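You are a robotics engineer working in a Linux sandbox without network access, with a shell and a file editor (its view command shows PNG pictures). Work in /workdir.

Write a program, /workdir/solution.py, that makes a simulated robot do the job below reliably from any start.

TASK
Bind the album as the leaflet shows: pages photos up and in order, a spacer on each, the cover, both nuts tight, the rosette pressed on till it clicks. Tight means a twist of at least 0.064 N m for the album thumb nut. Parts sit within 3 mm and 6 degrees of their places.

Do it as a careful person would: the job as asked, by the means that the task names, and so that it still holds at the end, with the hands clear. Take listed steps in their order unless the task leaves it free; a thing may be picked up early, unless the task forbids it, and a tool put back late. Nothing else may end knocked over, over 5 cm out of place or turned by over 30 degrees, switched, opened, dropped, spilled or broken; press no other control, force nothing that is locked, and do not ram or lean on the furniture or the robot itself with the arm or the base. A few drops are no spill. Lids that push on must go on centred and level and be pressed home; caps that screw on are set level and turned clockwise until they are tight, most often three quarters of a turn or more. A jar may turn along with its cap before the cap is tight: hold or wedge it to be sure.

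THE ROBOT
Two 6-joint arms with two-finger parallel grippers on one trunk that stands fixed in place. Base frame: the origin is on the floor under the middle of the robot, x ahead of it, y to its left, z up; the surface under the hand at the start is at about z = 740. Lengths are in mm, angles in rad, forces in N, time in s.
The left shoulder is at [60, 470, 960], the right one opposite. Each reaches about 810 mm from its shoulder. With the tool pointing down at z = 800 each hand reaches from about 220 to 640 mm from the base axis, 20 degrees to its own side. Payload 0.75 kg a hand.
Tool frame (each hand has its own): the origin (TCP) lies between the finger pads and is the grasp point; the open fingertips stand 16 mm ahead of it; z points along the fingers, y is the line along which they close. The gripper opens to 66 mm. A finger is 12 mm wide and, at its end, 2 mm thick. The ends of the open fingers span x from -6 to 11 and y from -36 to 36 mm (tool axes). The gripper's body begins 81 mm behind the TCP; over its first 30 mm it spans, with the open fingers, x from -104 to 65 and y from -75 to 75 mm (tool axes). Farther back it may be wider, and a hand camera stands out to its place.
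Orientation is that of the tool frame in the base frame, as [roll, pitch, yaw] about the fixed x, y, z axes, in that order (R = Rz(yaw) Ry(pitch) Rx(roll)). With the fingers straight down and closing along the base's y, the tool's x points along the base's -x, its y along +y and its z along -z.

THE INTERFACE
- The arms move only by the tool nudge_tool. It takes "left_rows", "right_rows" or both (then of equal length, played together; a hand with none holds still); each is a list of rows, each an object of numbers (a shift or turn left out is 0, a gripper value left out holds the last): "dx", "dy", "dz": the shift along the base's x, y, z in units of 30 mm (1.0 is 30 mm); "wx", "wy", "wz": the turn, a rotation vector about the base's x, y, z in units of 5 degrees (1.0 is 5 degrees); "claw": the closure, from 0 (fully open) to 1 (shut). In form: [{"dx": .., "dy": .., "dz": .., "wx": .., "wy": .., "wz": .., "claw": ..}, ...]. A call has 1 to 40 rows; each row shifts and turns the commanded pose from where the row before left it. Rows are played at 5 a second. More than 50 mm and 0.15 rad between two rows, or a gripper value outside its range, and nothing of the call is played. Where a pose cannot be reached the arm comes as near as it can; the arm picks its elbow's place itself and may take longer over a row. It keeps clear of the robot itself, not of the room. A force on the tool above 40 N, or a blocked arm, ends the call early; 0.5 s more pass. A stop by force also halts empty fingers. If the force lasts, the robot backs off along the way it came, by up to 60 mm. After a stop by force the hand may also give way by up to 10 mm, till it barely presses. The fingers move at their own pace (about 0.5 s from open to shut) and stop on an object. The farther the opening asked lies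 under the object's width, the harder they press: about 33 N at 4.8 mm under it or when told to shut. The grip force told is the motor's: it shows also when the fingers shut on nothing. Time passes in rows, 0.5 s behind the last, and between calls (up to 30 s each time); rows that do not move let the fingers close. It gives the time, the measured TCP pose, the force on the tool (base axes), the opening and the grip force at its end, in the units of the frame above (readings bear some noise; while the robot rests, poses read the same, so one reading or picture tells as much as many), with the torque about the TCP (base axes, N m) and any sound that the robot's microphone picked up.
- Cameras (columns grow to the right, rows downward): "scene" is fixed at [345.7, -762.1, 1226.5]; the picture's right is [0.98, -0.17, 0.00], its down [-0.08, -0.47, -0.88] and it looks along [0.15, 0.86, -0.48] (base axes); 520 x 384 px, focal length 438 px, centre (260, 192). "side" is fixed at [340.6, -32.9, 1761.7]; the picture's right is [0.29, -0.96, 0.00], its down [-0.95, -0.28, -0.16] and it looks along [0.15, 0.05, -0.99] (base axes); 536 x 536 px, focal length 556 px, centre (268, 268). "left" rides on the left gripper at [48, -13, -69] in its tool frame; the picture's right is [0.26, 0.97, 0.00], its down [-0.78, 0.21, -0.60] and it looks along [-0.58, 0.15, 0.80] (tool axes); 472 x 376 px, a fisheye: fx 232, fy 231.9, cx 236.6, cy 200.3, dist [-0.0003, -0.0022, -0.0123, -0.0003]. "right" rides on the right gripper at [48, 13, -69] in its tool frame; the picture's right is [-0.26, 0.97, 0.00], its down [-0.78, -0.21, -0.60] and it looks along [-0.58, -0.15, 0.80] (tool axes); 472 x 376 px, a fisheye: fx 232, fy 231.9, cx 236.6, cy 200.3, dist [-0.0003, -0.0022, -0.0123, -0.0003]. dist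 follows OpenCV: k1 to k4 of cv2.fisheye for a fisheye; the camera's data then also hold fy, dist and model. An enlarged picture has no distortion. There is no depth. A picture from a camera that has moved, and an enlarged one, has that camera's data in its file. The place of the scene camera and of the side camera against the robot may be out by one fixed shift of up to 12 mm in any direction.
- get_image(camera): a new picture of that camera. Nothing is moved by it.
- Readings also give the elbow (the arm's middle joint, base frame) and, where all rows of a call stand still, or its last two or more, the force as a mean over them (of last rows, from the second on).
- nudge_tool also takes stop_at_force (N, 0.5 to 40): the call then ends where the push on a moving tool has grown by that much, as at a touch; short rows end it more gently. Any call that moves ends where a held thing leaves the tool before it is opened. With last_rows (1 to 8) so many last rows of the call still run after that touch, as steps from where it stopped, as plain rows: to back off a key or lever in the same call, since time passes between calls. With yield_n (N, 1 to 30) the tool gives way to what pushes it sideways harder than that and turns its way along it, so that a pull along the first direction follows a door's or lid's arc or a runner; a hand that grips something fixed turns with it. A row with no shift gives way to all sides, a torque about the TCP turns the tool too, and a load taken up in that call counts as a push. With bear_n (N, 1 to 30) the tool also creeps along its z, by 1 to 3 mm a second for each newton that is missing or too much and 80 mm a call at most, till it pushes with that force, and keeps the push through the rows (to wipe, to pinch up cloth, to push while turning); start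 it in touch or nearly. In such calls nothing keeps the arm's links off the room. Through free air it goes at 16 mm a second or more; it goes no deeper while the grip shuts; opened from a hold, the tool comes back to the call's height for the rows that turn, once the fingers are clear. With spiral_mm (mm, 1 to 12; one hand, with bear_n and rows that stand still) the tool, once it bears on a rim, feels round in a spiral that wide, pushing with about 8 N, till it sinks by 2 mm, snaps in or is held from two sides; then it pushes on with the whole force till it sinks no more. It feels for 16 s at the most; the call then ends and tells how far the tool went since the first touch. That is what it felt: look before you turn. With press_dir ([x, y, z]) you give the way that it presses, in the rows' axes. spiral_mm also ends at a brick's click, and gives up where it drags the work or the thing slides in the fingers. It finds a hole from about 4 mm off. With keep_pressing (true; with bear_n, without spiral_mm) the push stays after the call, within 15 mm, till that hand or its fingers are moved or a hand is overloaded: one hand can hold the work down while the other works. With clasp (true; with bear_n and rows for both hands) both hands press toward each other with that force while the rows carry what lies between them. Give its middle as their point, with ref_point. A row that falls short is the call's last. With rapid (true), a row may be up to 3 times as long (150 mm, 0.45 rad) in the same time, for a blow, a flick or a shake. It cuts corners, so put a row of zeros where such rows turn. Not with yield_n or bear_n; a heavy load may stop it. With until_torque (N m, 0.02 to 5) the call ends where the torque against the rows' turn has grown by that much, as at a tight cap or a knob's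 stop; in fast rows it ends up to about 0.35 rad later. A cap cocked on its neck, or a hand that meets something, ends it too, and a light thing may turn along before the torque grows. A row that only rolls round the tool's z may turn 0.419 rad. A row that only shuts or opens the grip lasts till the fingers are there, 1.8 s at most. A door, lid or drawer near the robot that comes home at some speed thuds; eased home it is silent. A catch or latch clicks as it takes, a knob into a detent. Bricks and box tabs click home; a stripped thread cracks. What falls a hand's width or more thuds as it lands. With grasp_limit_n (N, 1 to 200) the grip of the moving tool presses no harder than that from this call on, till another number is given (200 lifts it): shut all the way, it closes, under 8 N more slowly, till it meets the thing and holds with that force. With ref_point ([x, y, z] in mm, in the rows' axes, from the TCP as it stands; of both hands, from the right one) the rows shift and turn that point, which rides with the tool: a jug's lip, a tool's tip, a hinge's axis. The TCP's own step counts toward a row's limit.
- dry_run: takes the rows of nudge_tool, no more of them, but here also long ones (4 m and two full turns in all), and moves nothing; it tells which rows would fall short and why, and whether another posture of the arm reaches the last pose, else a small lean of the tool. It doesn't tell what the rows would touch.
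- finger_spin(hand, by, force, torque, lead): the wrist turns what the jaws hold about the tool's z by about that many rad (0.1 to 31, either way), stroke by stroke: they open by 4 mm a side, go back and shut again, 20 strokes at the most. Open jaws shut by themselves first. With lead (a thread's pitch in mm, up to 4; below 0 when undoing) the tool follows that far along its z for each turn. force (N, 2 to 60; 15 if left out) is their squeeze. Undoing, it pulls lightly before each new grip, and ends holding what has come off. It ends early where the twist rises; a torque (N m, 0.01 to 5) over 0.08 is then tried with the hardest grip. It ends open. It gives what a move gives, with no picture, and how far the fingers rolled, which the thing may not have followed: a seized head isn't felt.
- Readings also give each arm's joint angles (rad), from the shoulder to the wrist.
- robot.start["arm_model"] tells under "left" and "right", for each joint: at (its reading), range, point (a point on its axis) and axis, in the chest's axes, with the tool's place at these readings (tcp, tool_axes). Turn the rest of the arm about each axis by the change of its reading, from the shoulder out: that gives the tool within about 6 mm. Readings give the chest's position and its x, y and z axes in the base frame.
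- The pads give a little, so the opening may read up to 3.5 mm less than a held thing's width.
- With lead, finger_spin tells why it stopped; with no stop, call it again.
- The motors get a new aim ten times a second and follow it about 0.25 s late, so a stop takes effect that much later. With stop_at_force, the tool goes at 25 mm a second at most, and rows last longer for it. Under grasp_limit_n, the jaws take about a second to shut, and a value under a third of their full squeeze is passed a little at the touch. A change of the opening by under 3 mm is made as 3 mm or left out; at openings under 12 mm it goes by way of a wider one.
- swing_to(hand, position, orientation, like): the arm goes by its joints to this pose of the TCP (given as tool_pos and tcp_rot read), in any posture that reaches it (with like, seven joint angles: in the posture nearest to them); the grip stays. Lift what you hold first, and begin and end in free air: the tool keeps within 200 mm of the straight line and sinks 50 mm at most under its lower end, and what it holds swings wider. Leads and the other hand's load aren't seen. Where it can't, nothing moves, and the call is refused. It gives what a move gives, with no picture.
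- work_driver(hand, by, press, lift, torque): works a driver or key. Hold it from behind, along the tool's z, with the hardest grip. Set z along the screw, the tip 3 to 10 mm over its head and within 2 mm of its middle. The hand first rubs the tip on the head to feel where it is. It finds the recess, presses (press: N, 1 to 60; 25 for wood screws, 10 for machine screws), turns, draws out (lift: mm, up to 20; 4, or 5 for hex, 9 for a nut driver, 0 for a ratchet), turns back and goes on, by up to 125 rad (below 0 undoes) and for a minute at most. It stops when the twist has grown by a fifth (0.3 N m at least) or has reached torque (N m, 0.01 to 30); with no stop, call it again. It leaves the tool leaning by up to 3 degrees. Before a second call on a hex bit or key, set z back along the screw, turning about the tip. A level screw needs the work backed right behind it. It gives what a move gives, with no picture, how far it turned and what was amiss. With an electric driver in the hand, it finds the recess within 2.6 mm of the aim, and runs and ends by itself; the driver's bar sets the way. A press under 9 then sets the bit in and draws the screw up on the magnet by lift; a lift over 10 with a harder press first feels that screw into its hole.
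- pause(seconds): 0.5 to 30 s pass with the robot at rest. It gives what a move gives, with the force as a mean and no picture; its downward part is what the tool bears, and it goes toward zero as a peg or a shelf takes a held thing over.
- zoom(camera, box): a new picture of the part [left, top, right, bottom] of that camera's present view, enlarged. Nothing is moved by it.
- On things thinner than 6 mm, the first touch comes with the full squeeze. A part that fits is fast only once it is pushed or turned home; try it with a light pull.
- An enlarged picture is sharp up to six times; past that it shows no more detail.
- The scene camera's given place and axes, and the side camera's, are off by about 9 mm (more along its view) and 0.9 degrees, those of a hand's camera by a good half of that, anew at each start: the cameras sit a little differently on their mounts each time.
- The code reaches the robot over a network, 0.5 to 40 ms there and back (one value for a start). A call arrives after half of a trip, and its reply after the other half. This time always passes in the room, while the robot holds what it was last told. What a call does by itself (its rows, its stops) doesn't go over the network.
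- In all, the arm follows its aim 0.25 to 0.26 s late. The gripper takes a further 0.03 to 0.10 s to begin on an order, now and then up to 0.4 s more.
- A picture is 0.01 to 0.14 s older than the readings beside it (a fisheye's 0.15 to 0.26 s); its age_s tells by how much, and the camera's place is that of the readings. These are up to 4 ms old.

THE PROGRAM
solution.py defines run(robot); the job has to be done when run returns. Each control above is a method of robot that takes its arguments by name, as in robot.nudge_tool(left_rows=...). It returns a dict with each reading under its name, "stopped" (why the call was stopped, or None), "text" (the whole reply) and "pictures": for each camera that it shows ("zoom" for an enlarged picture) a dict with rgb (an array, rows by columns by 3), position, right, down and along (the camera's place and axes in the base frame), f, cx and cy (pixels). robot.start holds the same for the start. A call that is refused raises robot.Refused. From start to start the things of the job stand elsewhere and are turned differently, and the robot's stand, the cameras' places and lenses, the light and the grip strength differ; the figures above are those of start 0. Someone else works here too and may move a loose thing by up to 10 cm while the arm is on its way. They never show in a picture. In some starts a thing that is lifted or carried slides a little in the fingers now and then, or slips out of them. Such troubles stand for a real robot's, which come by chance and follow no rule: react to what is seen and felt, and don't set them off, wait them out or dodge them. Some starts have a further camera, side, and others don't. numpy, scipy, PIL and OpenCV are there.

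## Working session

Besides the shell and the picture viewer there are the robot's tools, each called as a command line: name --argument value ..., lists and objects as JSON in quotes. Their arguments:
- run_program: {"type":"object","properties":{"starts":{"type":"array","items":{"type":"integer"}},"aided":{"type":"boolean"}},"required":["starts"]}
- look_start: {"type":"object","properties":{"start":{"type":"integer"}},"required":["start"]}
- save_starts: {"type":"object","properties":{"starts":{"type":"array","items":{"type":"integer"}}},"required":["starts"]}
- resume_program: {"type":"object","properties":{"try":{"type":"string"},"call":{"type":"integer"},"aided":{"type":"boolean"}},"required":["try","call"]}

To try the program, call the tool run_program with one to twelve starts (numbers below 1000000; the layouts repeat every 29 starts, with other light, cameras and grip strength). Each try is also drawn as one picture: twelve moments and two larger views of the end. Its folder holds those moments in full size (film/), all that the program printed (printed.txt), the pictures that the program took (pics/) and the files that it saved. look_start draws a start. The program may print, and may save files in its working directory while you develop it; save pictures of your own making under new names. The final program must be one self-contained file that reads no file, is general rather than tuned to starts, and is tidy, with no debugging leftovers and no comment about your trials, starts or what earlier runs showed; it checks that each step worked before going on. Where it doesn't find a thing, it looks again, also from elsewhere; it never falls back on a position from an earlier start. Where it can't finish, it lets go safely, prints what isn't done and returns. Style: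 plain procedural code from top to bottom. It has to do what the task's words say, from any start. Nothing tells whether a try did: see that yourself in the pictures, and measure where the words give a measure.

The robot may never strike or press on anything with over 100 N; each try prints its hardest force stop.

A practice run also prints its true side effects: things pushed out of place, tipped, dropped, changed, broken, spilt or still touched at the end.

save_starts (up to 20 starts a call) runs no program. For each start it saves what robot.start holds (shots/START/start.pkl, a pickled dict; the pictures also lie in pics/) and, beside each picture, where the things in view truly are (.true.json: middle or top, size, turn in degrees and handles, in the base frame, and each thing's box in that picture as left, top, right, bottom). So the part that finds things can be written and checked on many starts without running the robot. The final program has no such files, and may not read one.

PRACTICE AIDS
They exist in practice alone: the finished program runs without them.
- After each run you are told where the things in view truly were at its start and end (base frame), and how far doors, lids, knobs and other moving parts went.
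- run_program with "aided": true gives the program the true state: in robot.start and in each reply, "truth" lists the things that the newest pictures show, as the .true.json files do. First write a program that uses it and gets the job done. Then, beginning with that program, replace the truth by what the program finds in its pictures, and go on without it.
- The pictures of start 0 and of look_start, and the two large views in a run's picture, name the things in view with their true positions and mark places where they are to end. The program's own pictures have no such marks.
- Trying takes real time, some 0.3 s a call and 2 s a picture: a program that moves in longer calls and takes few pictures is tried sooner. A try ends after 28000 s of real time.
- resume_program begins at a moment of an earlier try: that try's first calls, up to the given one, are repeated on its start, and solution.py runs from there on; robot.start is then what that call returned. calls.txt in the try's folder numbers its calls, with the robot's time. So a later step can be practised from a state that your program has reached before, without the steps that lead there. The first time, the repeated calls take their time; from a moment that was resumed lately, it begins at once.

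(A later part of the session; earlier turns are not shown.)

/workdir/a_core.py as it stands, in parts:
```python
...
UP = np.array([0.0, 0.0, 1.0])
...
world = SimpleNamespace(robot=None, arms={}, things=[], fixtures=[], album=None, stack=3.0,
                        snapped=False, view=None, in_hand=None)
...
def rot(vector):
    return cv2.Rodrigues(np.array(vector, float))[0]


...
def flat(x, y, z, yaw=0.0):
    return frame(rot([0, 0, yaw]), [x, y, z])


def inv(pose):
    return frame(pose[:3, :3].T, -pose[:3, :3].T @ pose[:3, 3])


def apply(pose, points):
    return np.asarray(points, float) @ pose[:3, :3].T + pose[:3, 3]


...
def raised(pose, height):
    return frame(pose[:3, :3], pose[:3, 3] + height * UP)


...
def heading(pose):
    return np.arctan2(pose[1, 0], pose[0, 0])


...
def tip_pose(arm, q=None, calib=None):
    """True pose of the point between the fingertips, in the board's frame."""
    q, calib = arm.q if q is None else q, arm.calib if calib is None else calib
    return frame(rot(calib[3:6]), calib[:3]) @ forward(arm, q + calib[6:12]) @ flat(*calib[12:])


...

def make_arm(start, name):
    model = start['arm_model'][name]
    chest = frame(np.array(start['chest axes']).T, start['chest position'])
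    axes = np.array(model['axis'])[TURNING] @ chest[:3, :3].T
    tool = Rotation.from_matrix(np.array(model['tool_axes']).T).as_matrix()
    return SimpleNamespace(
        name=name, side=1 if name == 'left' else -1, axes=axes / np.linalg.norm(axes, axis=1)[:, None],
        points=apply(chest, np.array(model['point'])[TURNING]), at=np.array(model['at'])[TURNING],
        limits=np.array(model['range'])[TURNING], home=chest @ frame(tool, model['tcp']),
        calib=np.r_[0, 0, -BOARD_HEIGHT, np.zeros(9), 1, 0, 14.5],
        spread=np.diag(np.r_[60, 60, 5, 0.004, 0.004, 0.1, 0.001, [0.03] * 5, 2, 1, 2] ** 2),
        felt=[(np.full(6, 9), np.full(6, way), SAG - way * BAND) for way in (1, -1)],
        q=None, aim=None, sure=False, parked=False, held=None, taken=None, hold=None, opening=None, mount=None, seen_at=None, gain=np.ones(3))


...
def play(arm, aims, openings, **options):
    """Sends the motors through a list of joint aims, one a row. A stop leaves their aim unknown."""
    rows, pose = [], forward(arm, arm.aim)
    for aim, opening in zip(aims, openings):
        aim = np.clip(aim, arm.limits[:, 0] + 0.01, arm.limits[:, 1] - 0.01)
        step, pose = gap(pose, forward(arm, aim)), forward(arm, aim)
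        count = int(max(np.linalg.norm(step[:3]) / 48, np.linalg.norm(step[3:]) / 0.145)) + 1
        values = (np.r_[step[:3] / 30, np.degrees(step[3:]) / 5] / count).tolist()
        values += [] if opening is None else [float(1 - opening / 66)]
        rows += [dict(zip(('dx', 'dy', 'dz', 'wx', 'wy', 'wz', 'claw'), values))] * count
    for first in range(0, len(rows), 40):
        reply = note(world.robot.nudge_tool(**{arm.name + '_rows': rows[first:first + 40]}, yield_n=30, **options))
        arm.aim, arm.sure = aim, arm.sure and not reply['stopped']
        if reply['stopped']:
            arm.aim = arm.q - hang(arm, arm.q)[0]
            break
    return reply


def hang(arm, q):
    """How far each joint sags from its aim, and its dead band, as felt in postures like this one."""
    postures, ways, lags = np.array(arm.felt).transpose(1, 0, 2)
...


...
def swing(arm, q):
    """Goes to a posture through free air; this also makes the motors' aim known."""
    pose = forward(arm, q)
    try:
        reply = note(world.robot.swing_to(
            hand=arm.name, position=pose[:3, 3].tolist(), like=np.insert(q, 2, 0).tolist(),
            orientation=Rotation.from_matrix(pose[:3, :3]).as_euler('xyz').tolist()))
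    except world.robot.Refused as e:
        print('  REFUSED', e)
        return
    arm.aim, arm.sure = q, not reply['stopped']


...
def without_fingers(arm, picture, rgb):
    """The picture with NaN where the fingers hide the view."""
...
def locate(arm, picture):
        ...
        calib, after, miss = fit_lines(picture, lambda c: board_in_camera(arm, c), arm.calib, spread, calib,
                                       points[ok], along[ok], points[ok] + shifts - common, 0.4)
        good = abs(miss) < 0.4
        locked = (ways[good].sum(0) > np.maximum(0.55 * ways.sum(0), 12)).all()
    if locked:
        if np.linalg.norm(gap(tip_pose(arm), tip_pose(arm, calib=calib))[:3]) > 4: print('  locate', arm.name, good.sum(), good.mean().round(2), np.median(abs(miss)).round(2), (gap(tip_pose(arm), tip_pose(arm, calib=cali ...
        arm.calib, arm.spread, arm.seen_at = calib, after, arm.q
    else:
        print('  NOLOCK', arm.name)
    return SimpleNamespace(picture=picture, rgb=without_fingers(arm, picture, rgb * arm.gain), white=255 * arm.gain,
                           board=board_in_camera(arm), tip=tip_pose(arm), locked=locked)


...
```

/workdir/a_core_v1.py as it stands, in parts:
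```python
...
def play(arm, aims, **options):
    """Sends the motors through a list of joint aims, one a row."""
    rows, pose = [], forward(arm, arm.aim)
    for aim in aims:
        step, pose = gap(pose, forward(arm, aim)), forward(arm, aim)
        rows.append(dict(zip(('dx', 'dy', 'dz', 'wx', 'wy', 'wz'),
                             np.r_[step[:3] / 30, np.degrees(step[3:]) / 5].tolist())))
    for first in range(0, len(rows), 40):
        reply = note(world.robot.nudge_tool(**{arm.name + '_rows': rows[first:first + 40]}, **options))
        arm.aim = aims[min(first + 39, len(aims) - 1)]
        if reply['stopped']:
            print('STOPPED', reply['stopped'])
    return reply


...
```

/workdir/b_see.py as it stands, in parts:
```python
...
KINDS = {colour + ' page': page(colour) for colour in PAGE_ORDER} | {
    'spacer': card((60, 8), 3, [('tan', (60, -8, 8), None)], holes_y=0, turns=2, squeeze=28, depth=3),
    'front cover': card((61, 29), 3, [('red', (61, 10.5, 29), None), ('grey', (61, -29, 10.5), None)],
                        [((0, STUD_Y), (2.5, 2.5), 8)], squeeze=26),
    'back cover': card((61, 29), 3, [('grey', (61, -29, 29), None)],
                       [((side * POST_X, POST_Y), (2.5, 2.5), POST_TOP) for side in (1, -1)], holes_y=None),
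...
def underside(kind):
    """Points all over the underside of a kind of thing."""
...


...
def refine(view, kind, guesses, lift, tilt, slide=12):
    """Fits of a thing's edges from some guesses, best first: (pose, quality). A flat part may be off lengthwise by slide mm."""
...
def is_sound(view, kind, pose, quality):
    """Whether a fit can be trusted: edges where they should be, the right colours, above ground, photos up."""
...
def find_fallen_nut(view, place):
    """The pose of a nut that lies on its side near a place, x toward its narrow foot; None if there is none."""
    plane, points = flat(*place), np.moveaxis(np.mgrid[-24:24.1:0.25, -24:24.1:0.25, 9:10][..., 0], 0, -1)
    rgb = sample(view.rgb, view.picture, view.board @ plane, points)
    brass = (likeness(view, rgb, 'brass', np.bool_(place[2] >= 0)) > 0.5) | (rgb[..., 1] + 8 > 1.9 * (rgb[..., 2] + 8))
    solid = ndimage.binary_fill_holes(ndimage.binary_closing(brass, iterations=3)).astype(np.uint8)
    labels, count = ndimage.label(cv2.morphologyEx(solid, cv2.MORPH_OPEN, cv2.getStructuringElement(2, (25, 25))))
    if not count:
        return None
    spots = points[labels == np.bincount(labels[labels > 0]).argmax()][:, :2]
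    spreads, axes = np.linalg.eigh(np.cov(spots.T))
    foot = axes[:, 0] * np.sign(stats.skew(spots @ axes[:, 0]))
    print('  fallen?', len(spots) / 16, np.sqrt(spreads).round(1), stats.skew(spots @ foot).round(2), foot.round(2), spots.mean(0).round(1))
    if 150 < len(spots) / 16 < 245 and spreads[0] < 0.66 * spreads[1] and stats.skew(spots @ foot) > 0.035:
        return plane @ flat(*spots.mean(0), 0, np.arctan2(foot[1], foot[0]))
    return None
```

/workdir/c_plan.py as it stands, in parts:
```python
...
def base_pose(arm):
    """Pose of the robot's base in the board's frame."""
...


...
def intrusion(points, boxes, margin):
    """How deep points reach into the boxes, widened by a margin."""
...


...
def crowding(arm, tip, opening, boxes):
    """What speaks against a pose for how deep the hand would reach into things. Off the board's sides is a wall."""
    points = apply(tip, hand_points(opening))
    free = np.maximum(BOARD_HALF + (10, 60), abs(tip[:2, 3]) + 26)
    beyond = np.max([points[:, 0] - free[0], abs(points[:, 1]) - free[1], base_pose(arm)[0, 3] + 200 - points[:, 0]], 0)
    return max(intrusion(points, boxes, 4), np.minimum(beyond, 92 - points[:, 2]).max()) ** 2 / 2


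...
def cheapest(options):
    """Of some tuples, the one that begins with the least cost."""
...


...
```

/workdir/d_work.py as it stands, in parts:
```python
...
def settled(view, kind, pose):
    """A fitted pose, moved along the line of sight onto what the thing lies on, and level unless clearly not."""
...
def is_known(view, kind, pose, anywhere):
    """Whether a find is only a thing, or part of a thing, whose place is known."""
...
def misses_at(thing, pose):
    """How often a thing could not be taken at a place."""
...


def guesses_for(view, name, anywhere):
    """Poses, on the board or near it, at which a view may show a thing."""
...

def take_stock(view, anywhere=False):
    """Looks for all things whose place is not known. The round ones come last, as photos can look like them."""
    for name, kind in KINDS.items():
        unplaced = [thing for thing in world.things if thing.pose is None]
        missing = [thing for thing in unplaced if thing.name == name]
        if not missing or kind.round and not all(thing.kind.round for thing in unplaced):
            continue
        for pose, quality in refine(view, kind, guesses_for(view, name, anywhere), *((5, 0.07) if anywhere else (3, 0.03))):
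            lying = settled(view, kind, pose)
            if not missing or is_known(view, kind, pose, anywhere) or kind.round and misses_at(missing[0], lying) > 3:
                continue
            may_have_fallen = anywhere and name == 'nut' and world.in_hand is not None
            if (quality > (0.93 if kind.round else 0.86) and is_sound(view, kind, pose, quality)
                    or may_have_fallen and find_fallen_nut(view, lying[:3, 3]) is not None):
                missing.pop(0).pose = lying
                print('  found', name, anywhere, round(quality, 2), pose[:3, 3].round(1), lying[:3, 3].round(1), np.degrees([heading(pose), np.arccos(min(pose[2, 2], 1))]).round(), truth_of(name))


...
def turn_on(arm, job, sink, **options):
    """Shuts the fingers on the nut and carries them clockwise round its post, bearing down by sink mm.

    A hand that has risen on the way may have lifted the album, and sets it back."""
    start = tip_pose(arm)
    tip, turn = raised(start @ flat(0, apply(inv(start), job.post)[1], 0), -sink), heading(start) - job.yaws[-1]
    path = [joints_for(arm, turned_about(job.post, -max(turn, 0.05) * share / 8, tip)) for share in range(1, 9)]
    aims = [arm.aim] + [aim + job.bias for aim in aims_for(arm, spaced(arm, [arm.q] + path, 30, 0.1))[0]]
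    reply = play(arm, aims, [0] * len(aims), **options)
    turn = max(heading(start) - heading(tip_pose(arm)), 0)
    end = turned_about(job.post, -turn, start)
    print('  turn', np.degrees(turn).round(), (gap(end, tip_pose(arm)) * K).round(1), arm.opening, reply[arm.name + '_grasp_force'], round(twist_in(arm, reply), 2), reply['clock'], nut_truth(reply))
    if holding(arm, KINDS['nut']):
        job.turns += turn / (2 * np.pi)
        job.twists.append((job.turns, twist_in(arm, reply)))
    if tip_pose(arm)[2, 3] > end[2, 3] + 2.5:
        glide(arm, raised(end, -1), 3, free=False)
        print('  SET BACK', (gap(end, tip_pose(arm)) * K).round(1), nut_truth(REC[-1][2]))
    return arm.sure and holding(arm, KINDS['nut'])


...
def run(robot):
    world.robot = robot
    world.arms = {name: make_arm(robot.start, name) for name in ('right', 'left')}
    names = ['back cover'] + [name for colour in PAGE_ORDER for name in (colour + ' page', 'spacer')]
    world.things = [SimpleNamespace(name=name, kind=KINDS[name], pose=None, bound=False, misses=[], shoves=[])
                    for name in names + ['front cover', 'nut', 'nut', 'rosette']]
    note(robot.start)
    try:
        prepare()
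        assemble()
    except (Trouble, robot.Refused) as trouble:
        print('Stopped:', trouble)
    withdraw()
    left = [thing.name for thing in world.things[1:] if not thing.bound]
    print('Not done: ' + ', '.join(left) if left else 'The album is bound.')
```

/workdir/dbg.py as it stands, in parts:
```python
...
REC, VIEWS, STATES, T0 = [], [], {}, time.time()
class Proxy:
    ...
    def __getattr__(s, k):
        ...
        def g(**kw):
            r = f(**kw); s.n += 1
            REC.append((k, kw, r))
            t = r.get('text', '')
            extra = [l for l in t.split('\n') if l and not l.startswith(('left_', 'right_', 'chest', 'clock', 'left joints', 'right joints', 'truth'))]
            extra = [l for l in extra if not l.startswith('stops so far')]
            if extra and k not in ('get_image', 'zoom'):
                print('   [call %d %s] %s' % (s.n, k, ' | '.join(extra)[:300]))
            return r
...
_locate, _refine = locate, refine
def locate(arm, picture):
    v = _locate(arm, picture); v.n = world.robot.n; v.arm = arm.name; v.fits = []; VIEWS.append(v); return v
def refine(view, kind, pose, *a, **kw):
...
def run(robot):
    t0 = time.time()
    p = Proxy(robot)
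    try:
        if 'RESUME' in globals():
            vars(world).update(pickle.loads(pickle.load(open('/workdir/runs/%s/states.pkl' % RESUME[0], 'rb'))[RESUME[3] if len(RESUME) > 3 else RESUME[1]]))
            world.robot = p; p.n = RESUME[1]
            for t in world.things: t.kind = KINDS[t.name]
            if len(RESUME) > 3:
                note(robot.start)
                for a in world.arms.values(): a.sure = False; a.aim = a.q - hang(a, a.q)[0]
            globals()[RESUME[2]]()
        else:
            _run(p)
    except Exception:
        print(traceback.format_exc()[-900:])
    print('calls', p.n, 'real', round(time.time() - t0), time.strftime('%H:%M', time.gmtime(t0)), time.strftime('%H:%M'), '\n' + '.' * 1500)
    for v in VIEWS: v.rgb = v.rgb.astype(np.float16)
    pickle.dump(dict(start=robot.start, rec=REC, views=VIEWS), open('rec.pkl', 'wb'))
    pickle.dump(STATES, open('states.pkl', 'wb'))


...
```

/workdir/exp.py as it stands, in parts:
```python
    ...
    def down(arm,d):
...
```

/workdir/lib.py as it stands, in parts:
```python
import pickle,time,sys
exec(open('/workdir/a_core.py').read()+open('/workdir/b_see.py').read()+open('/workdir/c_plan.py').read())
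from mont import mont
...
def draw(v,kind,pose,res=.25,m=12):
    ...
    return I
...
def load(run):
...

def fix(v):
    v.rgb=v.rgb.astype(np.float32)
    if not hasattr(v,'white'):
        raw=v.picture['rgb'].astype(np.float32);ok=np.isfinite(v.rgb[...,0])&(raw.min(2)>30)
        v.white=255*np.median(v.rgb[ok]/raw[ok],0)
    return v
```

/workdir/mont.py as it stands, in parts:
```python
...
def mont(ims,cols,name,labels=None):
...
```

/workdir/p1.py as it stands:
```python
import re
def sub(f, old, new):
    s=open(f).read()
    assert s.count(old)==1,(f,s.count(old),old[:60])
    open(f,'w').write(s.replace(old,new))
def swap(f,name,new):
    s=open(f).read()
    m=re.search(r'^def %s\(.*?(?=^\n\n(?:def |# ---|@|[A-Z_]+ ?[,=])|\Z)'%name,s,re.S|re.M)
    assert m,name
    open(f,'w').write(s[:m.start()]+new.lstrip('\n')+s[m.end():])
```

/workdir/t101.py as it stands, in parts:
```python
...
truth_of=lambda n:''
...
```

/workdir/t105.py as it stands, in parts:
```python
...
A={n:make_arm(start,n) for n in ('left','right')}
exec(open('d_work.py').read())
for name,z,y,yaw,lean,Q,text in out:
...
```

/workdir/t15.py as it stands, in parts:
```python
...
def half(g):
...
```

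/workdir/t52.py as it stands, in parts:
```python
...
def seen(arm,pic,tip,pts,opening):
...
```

```bash
cd /workdir && cat > p4.py <<'EOF'
from p1 import *
sub('c_plan.py',"base_pose(arm)[0, 3] + 200 - points[:, 0]","base_pose(arm)[0, 3] + 228 - points[:, 0]")
sub('a_core.py','''        arm.aim, arm.sure = aim, arm.sure and not reply['stopped']
        if reply['stopped']:
            arm.aim = arm.q - hang(arm, arm.q)[0]
            break
''','''        arm.aim = aim
        if reply['stopped'] or 'out of reach' in reply['text']:
            arm.aim, arm.sure = arm.q - hang(arm, arm.q)[0], False
            break
''')
sub('d_work.py','''    A hand that has risen on the way may have lifted the album, and sets it back."""
    start = tip_pose(arm)
    tip, turn = raised(start @ flat(0, apply(inv(start), job.post)[1], 0), -sink), heading(start) - job.yaws[-1]
''','''    The twist wavers with the knurls, so the last strokes end at different angles. A hand that has risen on the way
    may have lifted the album, and sets it back."""
    start, low = tip_pose(arm), any(height < world.stack + 1 for _, height in job.heights[-2:])
    tip = raised(start @ flat(0, apply(inv(start), job.post)[1], 0), -sink)
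    turn = heading(start) - job.yaws[-1] - low * (len(job.twists) % 3) * np.radians(10)
''')
sub('dbg.py',"v = _locate(arm, picture); v.n = world.robot.n; v.arm = arm.name; v.fits = []; VIEWS.append(v); return v",
"v = _locate(arm, picture); v.n = world.robot.n; v.arm = arm.name; v.fits = []; w = copy.copy(v); w.rgb = None; w.opening = arm.opening; w.mount = arm.mount; VIEWS.append(w); return v")
sub('dbg.py',"    for v in VIEWS: v.rgb = v.rgb.astype(np.float16)\n","")
sub('dbg.py',"            REC.append((k, kw, r))\n","            REC.append((k, kw, r if k in ('get_image', 'zoom') else {a: b for a, b in r.items() if a != 'pictures'}))\n")
sub('lib.py',"def fix(v):\n","def fix(v):\n    if v.rgb is None: v.rgb=without_fingers(v,v.picture,v.picture['rgb'].astype(np.float32)*v.white/255)\n")
EOF
python3 p4.py; grep -h -B3 -A14 "held thing left" runs/039_start{18,22}/printed.txt | cut -c1-200;  grep -h -B4 -A8 "LOOK FOR" runs/039_start{10,21,22}/printed.txt | cut -c1-200
```

```text
  release [-0.2 -0.   4.6  0.3  1.4  2. ]
  plan spacer 0.0 left [31, 0, 0, 3] 0.0 None hind 0.0
  sight spacer 1.0 1.0 [  0.6  -0.4  -0.4  -2.  -11.7   4.3]
   [call 283 nudge_tool] stopped in row 2 (left hand): the held thing left the tool; the commanded pose is now the measured one
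  pick spacer [-0.4  1.8 -1.7 15.6  7.4  6.5] [ 0.1  2.4 -4.  18.   7.7  5.3] 0.0
  plan spacer 0.0 left [31, 0, 0, 3] 0.0 None hind 0.0
  sight spacer 1.0 1.0 [  0.2  -6.7  -0.4  -3.9 -13.4 -10. ]
  pick spacer [-0.5  1.1  0.1  8.1  6.1  2.6] [-0.4  0.8  0.2  7.8  5.9  2.6] 14.7
  hold 0.86 [-0.3  0.3 -0.4 -0.  -6.8  3.2] 14.7
  above [ 1.2  0.6  7.1 -1.7  0.   3.4]
  hold 0.94 [-0.  -0.1 -0.  -0.7 -0.9  0.4] 14.7
  in [-0.7  1.2 -7.   4.2  0.9 -1.1]
  hold 0.91 [ 0.2  0.   0.1 -0.4  2.4 -1.7] 14.7
  hold 0.92 [-0.1 -0.   0.1 -0.5 -2.1 -0.2] 14.7
  down [24.3  0.6] [-0.4  0.3 24.2 -1.7 -2.3 -1.9]
  release [-0.   0.9 -0.2 -3.7 -3.   3.1]
  posts 0.9 0.69 [[40.4, 19.8], [-39.8, 20.0]]
  seated 0.95 [0.2 0.8] [ 0.   0.7  0.2  0.3 -1.4 -2.2]
--
  hold 0.95 [ 0.   0.1 -6.  -0.8 93.   2.4] 55.0
  above [-0.6 -0.5  5.9 -1.5  3.8 -0.3]
  hold 0.93 [-0.3  0.1 -0.3 -2.8 -7.4 -2.3] 55.0
   [call 306 nudge_tool] stopped in row 1 (left hand): the held thing left the tool; the commanded pose is now the measured one
  in [  0.4  -0.7   6.7 -10.2  -9.2   1. ]
  LOOK FOR blue page [-55.  -1.  49.]
  found blue page True 0.99 [-56.3  -0.1  23.3] [-56.3  -0.1  23. ] [-0.  1.] T [-56   0  25] y0 t0 |
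  posts 0.72 0.83 [[38.6, 19.8], [-40.0, 19.6]]
  seated 0.98 [1.8 0.5] [ 0.3  0.2  1.   5.1 17.3  6.6]
CHECKPOINT stack_up blue page call 315 real 882
  plan spacer 6.3 right [36, 0, 0, 3] 1.0 (array([-125.,  -77.,    0.]), np.float64(0.0)) hind 0.0
  sight spacer 1.0 1.0 [ -0.5   1.3   0.8   1.7  -2.8 -13.2]
  pick spacer [ 0.1  0.2  0.7 -2.6  5.5 -7.3] [-0.3 -0.  -0.1 -7.1  9.7  2.2] 15.0
  release [-0.2 -0.1  3.7  0.3  1.1  5.8]
  plan spacer 0.0 left [31, 0, 0, 3] 0.0 None hind 0.0
  sight spacer 1.0 1.0 [  0.2   0.8  -0.4  -2.9 -18.1   3.8]
  pick spacer [ 0.6 -0.1  0.  -0.3 -1.4 -3.7] [-0.1  0.9 -0.5  3.3  2.2  0.5] 15.0
  hold 0.97 [ 1.6  0.4  0.2 -1.1 14.1 -6.4] 15.0
  seated 0.96 [1.9 0.9] [ 0.   0.8  0.7  1.5 30.8  2.1]
CHECKPOINT stack_up front cover call 386 real 1449
  plan nut 6.6 right [31, 0, 0, -2.5] -0.0 (array([-125.,  -72.,    0.]), np.float64(0.0)) hind 0.0
  sight nut 0 0.79 [-1.8  0.   0.7  1.8 -1.8  0. ]
  LOOK FOR nut [  18. -246.   27.]
  fallen? 269.1875 [4.3 5. ] 0.07 [-0.97 -0.26] [ -0.2 -14.5]
  fallen? 268.6875 [4.3 5. ] 0.07 [-0.96 -0.26] [ -3.  -14.6]
  fallen? 285.6875 [4.3 5.3] 0.0 [0.99 0.16] [-13.9  -9.6]
  fallen? 295.625 [4.3 5.4] 0.01 [0.99 0.15] [-15.1  -7.3]
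  fallen? 279.8125 [4.1 5.5] 0.05 [-1.   -0.07] [15.9 -3.8]
  fallen? 297.5625 [4.4 5.4] 0.0 [0.99 0.17] [-10.7   2.9]
  fallen? 261.0625 [4.4 4.7] 0.09 [-0.94 -0.34] [ -0.6 -15. ]
  fallen? 270.0 [4.4 4.9] 0.03 [-0.98 -0.21] [  6.9 -14.4]
--
  tight? 7.73 -0.11 30.5 0.072
CHECKPOINT screw_on nut call 574 real 3461
  plan nut 6.7 right [31, 0, 0, -2.5] -37.0 (array([-125.,  -70.,    0.]), np.float64(0.0)) hind 0.0
  sight nut 0 0.56 [ 10.   40.7   0.5  -3.4  -0.1 654.4]
  LOOK FOR nut [ -61. -416.   23.]
  found nut False 0.98 [  31.7 -426.1    0.7] [  35.7 -426.2   -6. ] [-0.  1.] T [  52 -426    2] y-65 t0 | T [ 1 20 39] y121 t0 |
  plan nut 6.7 right [31, 0, 0, -2.5] -38.0 (array([-125.,  -70.,    0.]), np.float64(0.0)) hind 0.0
  sight nut 1.0 1.0 [  0.6  -0.5   2.5  12.2   2.5 654.5]
  plan nut 6.7 right [31, 0, 0, -2.5] -37.0 (array([-125.,  -70.,    0.]), np.float64(0.0)) hind 0.0
  sight nut 0.98 0.98 [ 0.1 -0.2  3.3 10.5 -2.5  0. ]
  pick nut [ 0.7  0.2  0.5  0.1 -1.5 -4.3] [-0.1  0.8 -0.2 -0.9  6.   4.8] 17.3
  release [ 0.1 -0.4  1.5  4.2  2.2 -5.6]
  plan nut 0.6 left [31, 0, 0, -2.5] -8.0 None hind 0.0
--
  above [-0.6 -0.5  5.9 -1.5  3.8 -0.3]
  hold 0.93 [-0.3  0.1 -0.3 -2.8 -7.4 -2.3] 55.0
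   [call 306 nudge_tool] stopped in row 1 (left hand): the held thing left the tool; the commanded pose is now the measured one
  in [  0.4  -0.7   6.7 -10.2  -9.2   1. ]
  LOOK FOR blue page [-55.  -1.  49.]
  found blue page True 0.99 [-56.3  -0.1  23.3] [-56.3  -0.1  23. ] [-0.  1.] T [-56   0  25] y0 t0 |
  posts 0.72 0.83 [[38.6, 19.8], [-40.0, 19.6]]
  seated 0.98 [1.8 0.5] [ 0.3  0.2  1.   5.1 17.3  6.6]
CHECKPOINT stack_up blue page call 315 real 882
  plan spacer 6.3 right [36, 0, 0, 3] 1.0 (array([-125.,  -77.,    0.]), np.float64(0.0)) hind 0.0
  sight spacer 1.0 1.0 [ -0.5   1.3   0.8   1.7  -2.8 -13.2]
  pick spacer [ 0.1  0.2  0.7 -2.6  5.5 -7.3] [-0.3 -0.  -0.1 -7.1  9.7  2.2] 15.0
  release [-0.2 -0.1  3.7  0.3  1.1  5.8]
```

```bash
cd /workdir && grep -A26 "sight nut 0 0.79" runs/039_start10/printed.txt | cut -c1-160 | tail -18; python3 t97.py 039_start{10,14,15,17,18,20,21} 2>&1 | tail -3; cat > t97.py <<'EOF'
from lib import *
ims=[];labs=[]
for run in sys.argv[1:]:
    X,V=load(run)
    for n,v in V.items():
        for name,g,a,r in v.fits:
            if name=='nut' and a==(3,0.04):
                pose,q=r[0]
                print(run,n,[round(x[1],2) for x in r],pose[:3,3].round(),v.tip[2,3].round(),is_sound(v,KINDS['nut'],pose,1))
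                if q<0.95 and len(ims)<12:
                    ims.append(draw(v,KINDS['nut'],pose,.12));labs.append('%s %d %.2f'%(run[-2:],n,q))
    del X,V
mont(ims,4,'v/a.png',labs)
EOF
python3 t97.py 039_start{10,14,15,17,18,20,21}
```

```text
  fallen? 270.0 [4.4 4.9] 0.03 [-0.98 -0.21] [  6.9 -14.4]
  fallen? 272.125 [4.4 4.9] 0.02 [-0.98 -0.17] [ -6.6 -14.3]
  fallen? 276.6875 [4.4 5. ] 0.0 [-0.99 -0.14] [  8.5 -13.9]
  fallen? 275.8125 [4.4 5. ] 0.01 [-0.99 -0.15] [-11.2 -14. ]
  fallen? 286.0625 [4.4 5.2] 0.03 [1.  0.1] [-15.  -8.]
  fallen? 289.875 [4.4 5.2] 0.01 [0.99 0.11] [-10.5   2.4]
  found nut False 1.0 [  12.6 -297.7   -0. ] [  12.6 -297.7    0. ] [0. 0.] T [  42 -400    0] y246 t0 | T [  13 -298    6] y-27 t0 |
  plan nut 6.6 right [31, 0, 0, -2.5] 0.0 (array([-125.,  -72.,    0.]), np.float64(0.0)) hind 0.0
  sight nut 1.0 1.0 [ 0.5 -0.1  0.4 10.1 -3.6  0. ]
  pick nut [ 0.3 -0.6  0.4 -0.4  5.4 -1.4] [-0.  -0.3  0.4 -2.1  2.5 -7.1] 17.4
  release [-0.8  0.5  0.3  5.2  1.3  0.7]
  plan nut 0.6 left [31, 0, 0, -2.5] 0.0 None hind 0.0
  sight nut 1.0 1.0 [ 0.1  0.3  0.2 -5.  -2.2  0. ]
  pick nut [-0.2 -0.4 -0.1 -0.3 -0.2 -2.3] [-0.2 -0.  -0.4 -0.3 -2.   2.7] 17.4
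  hold 1.0 [-0.2  0.2  0.   0.2 -0.   0. ] 17.4
  post 0.93 [0. 0. 0.] [ 12. -33.] 31
  above [ 0.2  1.2 14.3  1.6 -0.6  4.9]
  above [-0.7 -0.5  9.   2.5  2.3 -4.9]
    i=ring_share(v,pose,(2,4,6),11.5,'brass',True);o=ring_share(v,pose,(13,15),11.5,'brass',ob)
      ^^^^^^^^^^
NameError: name 'ring_share' is not defined
039_start10 391 [np.float64(0.79), np.float64(0.77), np.float64(0.67)] [  16. -247.    1.] 27.0 False
039_start10 414 [np.float64(1.0), np.float64(1.0), np.float64(1.0)] [  13. -298.    0.] 27.0 True
039_start10 427 [np.float64(1.0), np.float64(1.0), np.float64(1.0)] [-125.  -72.    0.] 29.0 True
039_start10 578 [np.float64(1.0), np.float64(1.0), np.float64(1.0)] [  39. -397.   -1.] 25.0 True
039_start14 418 [np.float64(1.0), np.float64(1.0), np.float64(1.0)] [-172. -328.   -8.] 24.0 True
039_start14 431 [np.float64(1.0), np.float64(1.0), np.float64(1.0)] [-123.  -73.    1.] 29.0 True
039_start14 581 [np.float64(1.0), np.float64(1.0), np.float64(1.0)] [  -2. -422.   -1.] 23.0 True
039_start15 364 [np.float64(1.0), np.float64(1.0), np.float64(1.0)] [-122. -417.   -6.] 25.0 True
039_start15 367 [np.float64(1.0), np.float64(1.0), np.float64(1.0)] [-122. -417.   -6.] 23.0 True
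039_start15 380 [np.float64(1.0), np.float64(1.0), np.float64(1.0)] [-126.  -74.   -0.] 28.0 True
039_start15 533 [np.float64(1.0), np.float64(1.0), np.float64(1.0)] [  20. -358.   -0.] 28.0 True
039_start15 546 [np.float64(1.0), np.float64(1.0), np.float64(1.0)] [-124.  -73.   -0.] 30.0 True
039_start17 391 [np.float64(1.0), np.float64(1.0), np.float64(1.0)] [-219.  -38.  -11.] 35.0 True
039_start17 400 [np.float64(1.0), np.float64(1.0), np.float64(1.0)] [-217.  -39.  -13.] 41.0 True
039_start17 595 [np.float64(0.9), np.float64(0.88), np.float64(0.88)] [-148. -103.   -3.] 35.0 True
039_start18 393 [np.float64(0.9), np.float64(0.92), np.float64(0.9)] [ -95. -410.   -1.] 25.0 True
039_start18 406 [np.float64(0.98), np.float64(0.98), np.float64(0.98)] [-125.  -72.   -1.] 30.0 True
039_start18 555 [np.float64(1.0), np.float64(1.0), np.float64(1.0)] [-153.  -14.   -1.] 30.0 True
039_start20 340 [np.float64(0.98), np.float64(0.98), np.float64(0.98)] [-118. -395.   -1.] 25.0 True
039_start20 353 [np.float64(1.0), np.float64(1.0), np.float64(1.0)] [-125.  -70.    0.] 35.0 True
039_start20 535 [np.float64(0.98), np.float64(0.95), np.float64(0.95)] [-158.  -56.   -1.] 33.0 True
039_start21 396 [np.float64(0.98), np.float64(0.98), np.float64(0.98)] [-121. -423.   -5.] 25.0 True
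039_start21 399 [np.float64(0.95), np.float64(0.98), np.float64(0.98)] [-121. -423.   -8.] 23.0 True
039_start21 412 [np.float64(1.0), np.float64(1.0), np.float64(1.0)] [-127.  -73.    0.] 27.0 True
039_start21 579 [np.float64(0.56), np.float64(0.42), np.float64(0.38)] [ -53. -376.   -6.] 23.0 False
039_start21 586 [np.float64(1.0), np.float64(0.98), np.float64(0.98)] [  36. -427.   -3.] 23.0 True
039_start21 589 [np.float64(0.98), np.float64(0.98), np.float64(0.98)] [  36. -427.   -3.] 23.0 True
039_start21 602 [np.float64(1.0), np.float64(1.0), np.float64(1.0)] [-124.  -71.    0.] 33.0 True
```

View /workdir/v/a.png

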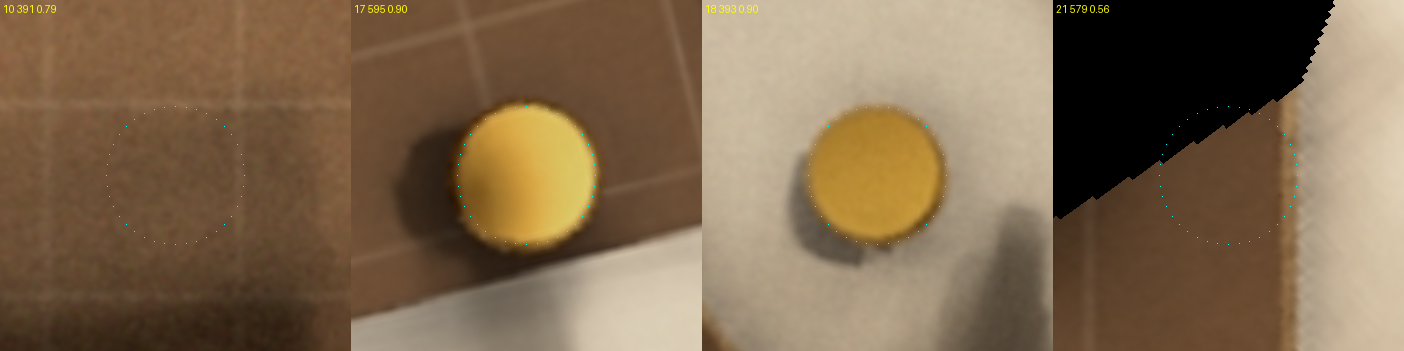

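```bash
cd /workdir && cat > final.py <<'EOF'
import re,sys,py_compile
src=''.join(open(f).read() for f in ('head.py','a_core.py','b_see.py','c_plan.py','d_work.py'))
out=[l for l in src.splitlines(True) if not re.match(r"\s*(if .*: )?print\('( |mount|board|rim)",l)]
open(sys.argv[1],'w').write(''.join(out));py_compile.compile(sys.argv[1],doraise=True)
for i,l in enumerate(out):
    if len(l)>121: print(i+1,len(l)-1,l.rstrip())
EOF
cat > head.py <<'EOF'
"""Binds the album: pages and spacers onto the posts, the cover, two thumb nuts and the rosette.

All poses are 4 x 4 matrices in the frame of the project board, whose top is z = 0. The motors' readings are too far
off for this job, so each hand's camera is located by the grid on the board, and every part is measured in the
fingers before it is fitted. The hands lean, because the album is too far for them to point straight down.
"""
EOF
python3 final.py v/fin.py; python3 -m pyflakes v/fin.py 2>&1 | head; grep -n "print(" v/fin.py
```

```text
python3.13: No module named pyflakes
1880:        print('Stopped:', trouble)
1883:    print('Not done: ' + ', '.join(left) if left else 'The album is bound.')Traceback (most recent call last):
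    code = loader.source_to_code(source_bytes, dfile or file,
                                 _optimize=optimize)
  File "<frozen importlib._bootstrap_external>", line 1087, in source_to_code
  File "<frozen importlib._bootstrap>", line 488, in _call_with_frames_removed
  File "v/fin.py", line 590
    return SimpleNamespace(picture=picture, rgb=without_fingers(arm, picture, rgb * arm.gain), white=255 * arm.gain,
    ^^^^^^
IndentationError: expected an indented block after 'else' statement on line 589

During handling of the above exception, another exception occurred:

Traceback (most recent call last):
  File "/workdir/final.py", line 4, in <module>
    open(sys.argv[1],'w').write(''.join(out));py_compile.compile(sys.argv[1],doraise=True)
                                              ~~~~~~~~~~~~~~~~~~^^^^^^^^^^^^^^^^^^^^^^^^^^
py_compile.PyCompileError: Sorry: IndentationError: expected an indented block after 'else' statement on line 589 (fin.py, line 590)
```

```bash
cd /workdir && python3 - <<'EOF'
from p1 import *
sub('a_core.py','''    else:
        print('  NOLOCK', arm.name)
''','''    if not locked: print('  NOLOCK', arm.name)
''')
sub('a_core.py','''    except world.robot.Refused as e:
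        print('  REFUSED', e)
''','''    except world.robot.Refused:
        print('  REFUSED')
''')
EOF
python3 final.py v/fin.py
```

```text
175 142         q=None, aim=None, sure=False, parked=False, held=None, taken=None, hold=None, opening=None, mount=None, seen_at=None, gain=np.ones(3))
629 121     """A flat part: x runs along it, y toward its spine, z up from its underside. Bumps are (middle, half sizes, top)."""
646 123                            holes_y=None, turns=48, squeeze=15, depths=(depth,), offsets=(0, -0.33 * radius, -0.6 * radius))
748 124     """The image that edges are looked for in. For flat parts hue counts most, as prints and shadows change little of it."""
789 128     """Fits of a thing's edges from some guesses, best first: (pose, quality). A flat part may be off lengthwise by slide mm."""
1081 121     tilt = frame(rot([up * steep, 0, 0]), kind.half[1] * np.array([0, up * (np.cos(steep) - 1), np.sin(steep)]) + 3 * UP)
1107 130             best = cheapest([best, (cost + 2 / margin + slipping + crowding(arm, end, opening, boxes), arm, opening, start, end)])
1114 123     A shove toward the robot is worth a try even where it leads to no good place. None is tried twice if others will do."""
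1117 147     pushes = [(side * np.eye(3)[axis], slide) for side in (1, -1) for axis, slides in enumerate([(0,), (0, -20, 20, -45, 45)]) for slide in slides]
1123 122             bump = max(intrusion(body + way * run, firm, 0) for run in range(4, length + 1, 4)) - intrusion(body, firm, 0)
1240 124         for pose, quality in refine(view, kind, guesses_for(view, name, anywhere), *((5, 0.07) if anywhere else (3, 0.03))):
1252 122     for dx, dy, height, anywhere in ((0, 0, 160, False), (-30, 90, 150, False), (30, -60, 130, True), (0, 40, 110, True)):
1307 122     """Takes a thing, if it still lies about as it was last seen. After a miss it looks from elsewhere and digs deeper."""
1415 123     """Shoves a thing by an edge to where it is easier to take. False if that costs over a limit, or it hangs on a post."""
```

```bash
cd /workdir && cat > p4.py <<'EOF'
from p1 import *
sub('a_core.py',"        q=None, aim=None, sure=False, parked=False, held=None, taken=None, hold=None, opening=None, mount=None, seen_at=None, gain=np.ones(3))",
"        q=None, aim=None, sure=False, parked=False, opening=None, held=None, taken=None, hold=None,\n        mount=None, seen_at=None, gain=np.ones(3))")
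sub('a_core.py','''def make_arm(start, name):
''','''def make_arm(start, name):
    """An arm's model and state.

    q: joint readings; aim: where the motors were sent; sure: whether that aim is known; felt: lags of the joints;
    calib: base pose, joint offsets and fingertip place, with their covariance, spread; mount: the camera's pose and
    held: the load's pose, both in the fingertips' frame; taken: the load's pose when gripped; gain: white balance."""
''')
sub('b_see.py','''    """A flat part: x runs along it, y toward its spine, z up from its underside. Bumps are (middle, half sizes, top)."""''',
'''    """A flat part: x runs along it, y toward its spine, z up from its underside.

    Zones are (colour, extent, extent of the photos in it); bumps are (middle, half sizes, top)."""''')
sub('b_see.py',"                           holes_y=None, turns=48, squeeze=15, depths=(depth,), offsets=(0, -0.33 * radius, -0.6 * radius))",
"                           holes_y=None, turns=48, squeeze=15, depths=(depth,),\n                           offsets=(0, -0.33 * radius, -0.6 * radius))")
sub('b_see.py','"""The image that edges are looked for in. For flat parts hue counts most, as prints and shadows change little of it."""',
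'"""The image to look for edges in. For flat parts hue counts most, as prints and shadows change little of it."""')
sub('b_see.py','"""Fits of a thing\'s edges from some guesses, best first: (pose, quality). A flat part may be off lengthwise by slide mm."""',
'"""Fits of a thing\'s edges from some guesses, best first: (pose, quality). A flat part may be slide mm off."""')
sub('c_plan.py',"    tilt = frame(rot([up * steep, 0, 0]), kind.half[1] * np.array([0, up * (np.cos(steep) - 1), np.sin(steep)]) + 3 * UP)\n",
"    middle = kind.half[1] * np.array([0, up * (np.cos(steep) - 1), np.sin(steep)])\n    tilt = frame(rot([up * steep, 0, 0]), middle + 3 * UP)\n")
sub('c_plan.py',"            best = cheapest([best, (cost + 2 / margin + slipping + crowding(arm, end, opening, boxes), arm, opening, start, end)])\n",
"            total = cost + 2 / margin + slipping + crowding(arm, end, opening, boxes)\n            best = cheapest([best, (total, arm, opening, start, end)])\n")
sub('c_plan.py',"    A shove toward the robot is worth a try even where it leads to no good place. None is tried twice if others will do.",
"    A shove toward the robot is worth a try even where it leads to no good place; one that has failed costs more.")
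sub('c_plan.py',"    pushes = [(side * np.eye(3)[axis], slide) for side in (1, -1) for axis, slides in enumerate([(0,), (0, -20, 20, -45, 45)]) for slide in slides]\n",
"    pushes = [(side * np.eye(3)[axis], slide) for side in (1, -1)\n              for axis, slides in enumerate([(0,), (0, -20, 20, -45, 45)]) for slide in slides]\n")
sub('c_plan.py',"""            bump = max(intrusion(body + way * run, firm, 0) for run in range(4, length + 1, 4)) - intrusion(body, firm, 0)
            if bump > 1.5 or cost > best[0]:""","""            bump = max(intrusion(body + way * run, firm, 0) for run in range(4, length + 1, 4))
            if bump > intrusion(body, firm, 0) + 1.5 or cost > best[0]:""")
swap('d_work.py','take_stock','''
def believed(view, thing, pose, quality, anywhere):
    """Where a thing lies if a fit shows it; None if the fit is poor, or shows something else."""
    kind = KINDS[thing.name]
    lying = settled(view, kind, pose)
    if is_known(view, kind, pose, anywhere) or kind.round and misses_at(thing, lying) > 3:
        return None
    if quality > (0.93 if kind.round else 0.86) and is_sound(view, kind, pose, quality):
        return lying
    may_have_fallen = anywhere and thing.name == 'nut' and world.in_hand is not None
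    fallen = find_fallen_nut(view, lying[:3, 3]) if may_have_fallen else None
    return None if fallen is None or is_known(view, kind, fallen, anywhere) else flat(*fallen[:3, 3])


def take_stock(view, anywhere=False):
    """Looks for all things whose place is not known. The round ones come last, as photos can look like them."""
    for name, kind in KINDS.items():
        unplaced = [thing for thing in world.things if thing.pose is None]
        missing = [thing for thing in unplaced if thing.name == name]
        if not missing or kind.round and not all(thing.kind.round for thing in unplaced):
            continue
        lift, tilt = (5, 0.07) if anywhere else (3, 0.03)
        for pose, quality in refine(view, kind, guesses_for(view, name, anywhere), lift, tilt):
            lying = believed(view, missing[0], pose, quality, anywhere) if missing else None
            if lying is not None:
                missing.pop(0).pose = lying
                print('  found', name, anywhere, round(quality, 2), pose[:3, 3].round(1), lying[:3, 3].round(1), np.degrees([heading(pose), np.arccos(min(pose[2, 2], 1))]).round(), truth_of(name))
''')
sub('d_work.py',"    for dx, dy, height, anywhere in ((0, 0, 160, False), (-30, 90, 150, False), (30, -60, 130, True), (0, 40, 110, True)):\n",
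"    rounds = ((0, 0, 160, False), (-30, 90, 150, False), (30, -60, 130, True), (0, 40, 110, True))\n    for dx, dy, height, anywhere in rounds:\n")
sub('d_work.py',"Takes a thing, if it still lies about as it was last seen. After a miss it looks from elsewhere and digs deeper.",
"Takes a thing if it still lies about as last seen. After a miss it looks from elsewhere and digs deeper.")
sub('d_work.py',"Shoves a thing by an edge to where it is easier to take. False if that costs over a limit, or it hangs on a post.",
"Shoves a thing by an edge to where it is easier to take. False if that costs too much or it hangs on a post.")
sub('d_work.py',"except (Trouble, robot.Refused) as trouble:","except (Trouble, ValueError, robot.Refused) as trouble:")
sub('d_work.py',"        print('Stopped:', trouble)\n","        print('Stopped:', trouble)\n        print('  ', traceback.format_exc()[-900:])\n")
sub('b_see.py',"    print('  fallen?'","    if 130 < len(spots) / 16 < 255: print('  fallen?'")
EOF
python3 p4.py; python3 final.py v/fin.py; python3 t101.py 038_start3 038_start14; cat t70.py | head -60
```

```text
038_start3 ['36 nut d0', '36 rosette d3', '45 nut d1'] MISSING []
    sight false 131 True
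    sight false 158 True
    sight false 351 True
038_start14 ['36 nut d1', '36 nut d0', '36 rosette d1'] MISSING []
import tplan
from tplan import *
G=tplan.__dict__
REC=[(0,0,{})]
S=SimpleNamespace(rows=0,calls=0)
def play(arm,aims,openings,**kw):
    assert len(aims)==len(openings),(len(aims),len(openings))
    arm.aim=aims[-1]; arm.q=aims[-1]+hang(arm,aims[-1])[0]; S.rows+=len(aims); S.calls+=1
    o=[x for x in openings if x is not None]
    if o: arm.opening=max(o[-1],17 if o[-1]<12 else 0)
    if kw.get('x') is None and sys._getframe(1).f_code.co_name=='press': world.snapped=True
    return {'stopped':None,arm.name+'_torque':[0,0,0.0],arm.name+'_force':[0,0,0],'clock':0,arm.name+'_grasp_force':33}
def swing(arm,q): arm.aim=q;arm.q=q+hang(arm,q)[0];arm.sure=True
def grip(arm,o,limit=200): arm.opening=o if o>0 else 2*CUR.kind.half[1]-1
def look(arm): return SimpleNamespace(tip=tip_pose(arm))
def measure_hold(arm,t): return True
def sight(v,t): return True
def find_brass(v,p): return p,0.9
def refine(view,kind,g,*a):
    j=sys._getframe(2).f_locals['job']
    return [(flat(*j.post[:2],max(36-0.8*j.turns,31)),1)]
import lib
for g in (G,lib.__dict__): g.update(REC=REC,play=play,swing=swing,grip=grip,look=look,measure_hold=measure_hold,sight=sight,find_brass=find_brass,refine=refine,nut_truth=lambda r:'')
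setup(int(sys.argv[1]))
for a in world.arms.values(): swing(a,joints_for(a,base_pose(a)@leaning([320,a.side*290,856],0,5)));a.opening=66;a.seen_at=a.q
for t in world.things[1:12]: bind(t)
for t,side in zip(world.things[12:14],(1,-1)):
    CUR=t; screw_on(t,side); print('ROWS',S)
CUR=world.things[14]; press_on(CUR); withdraw()
```

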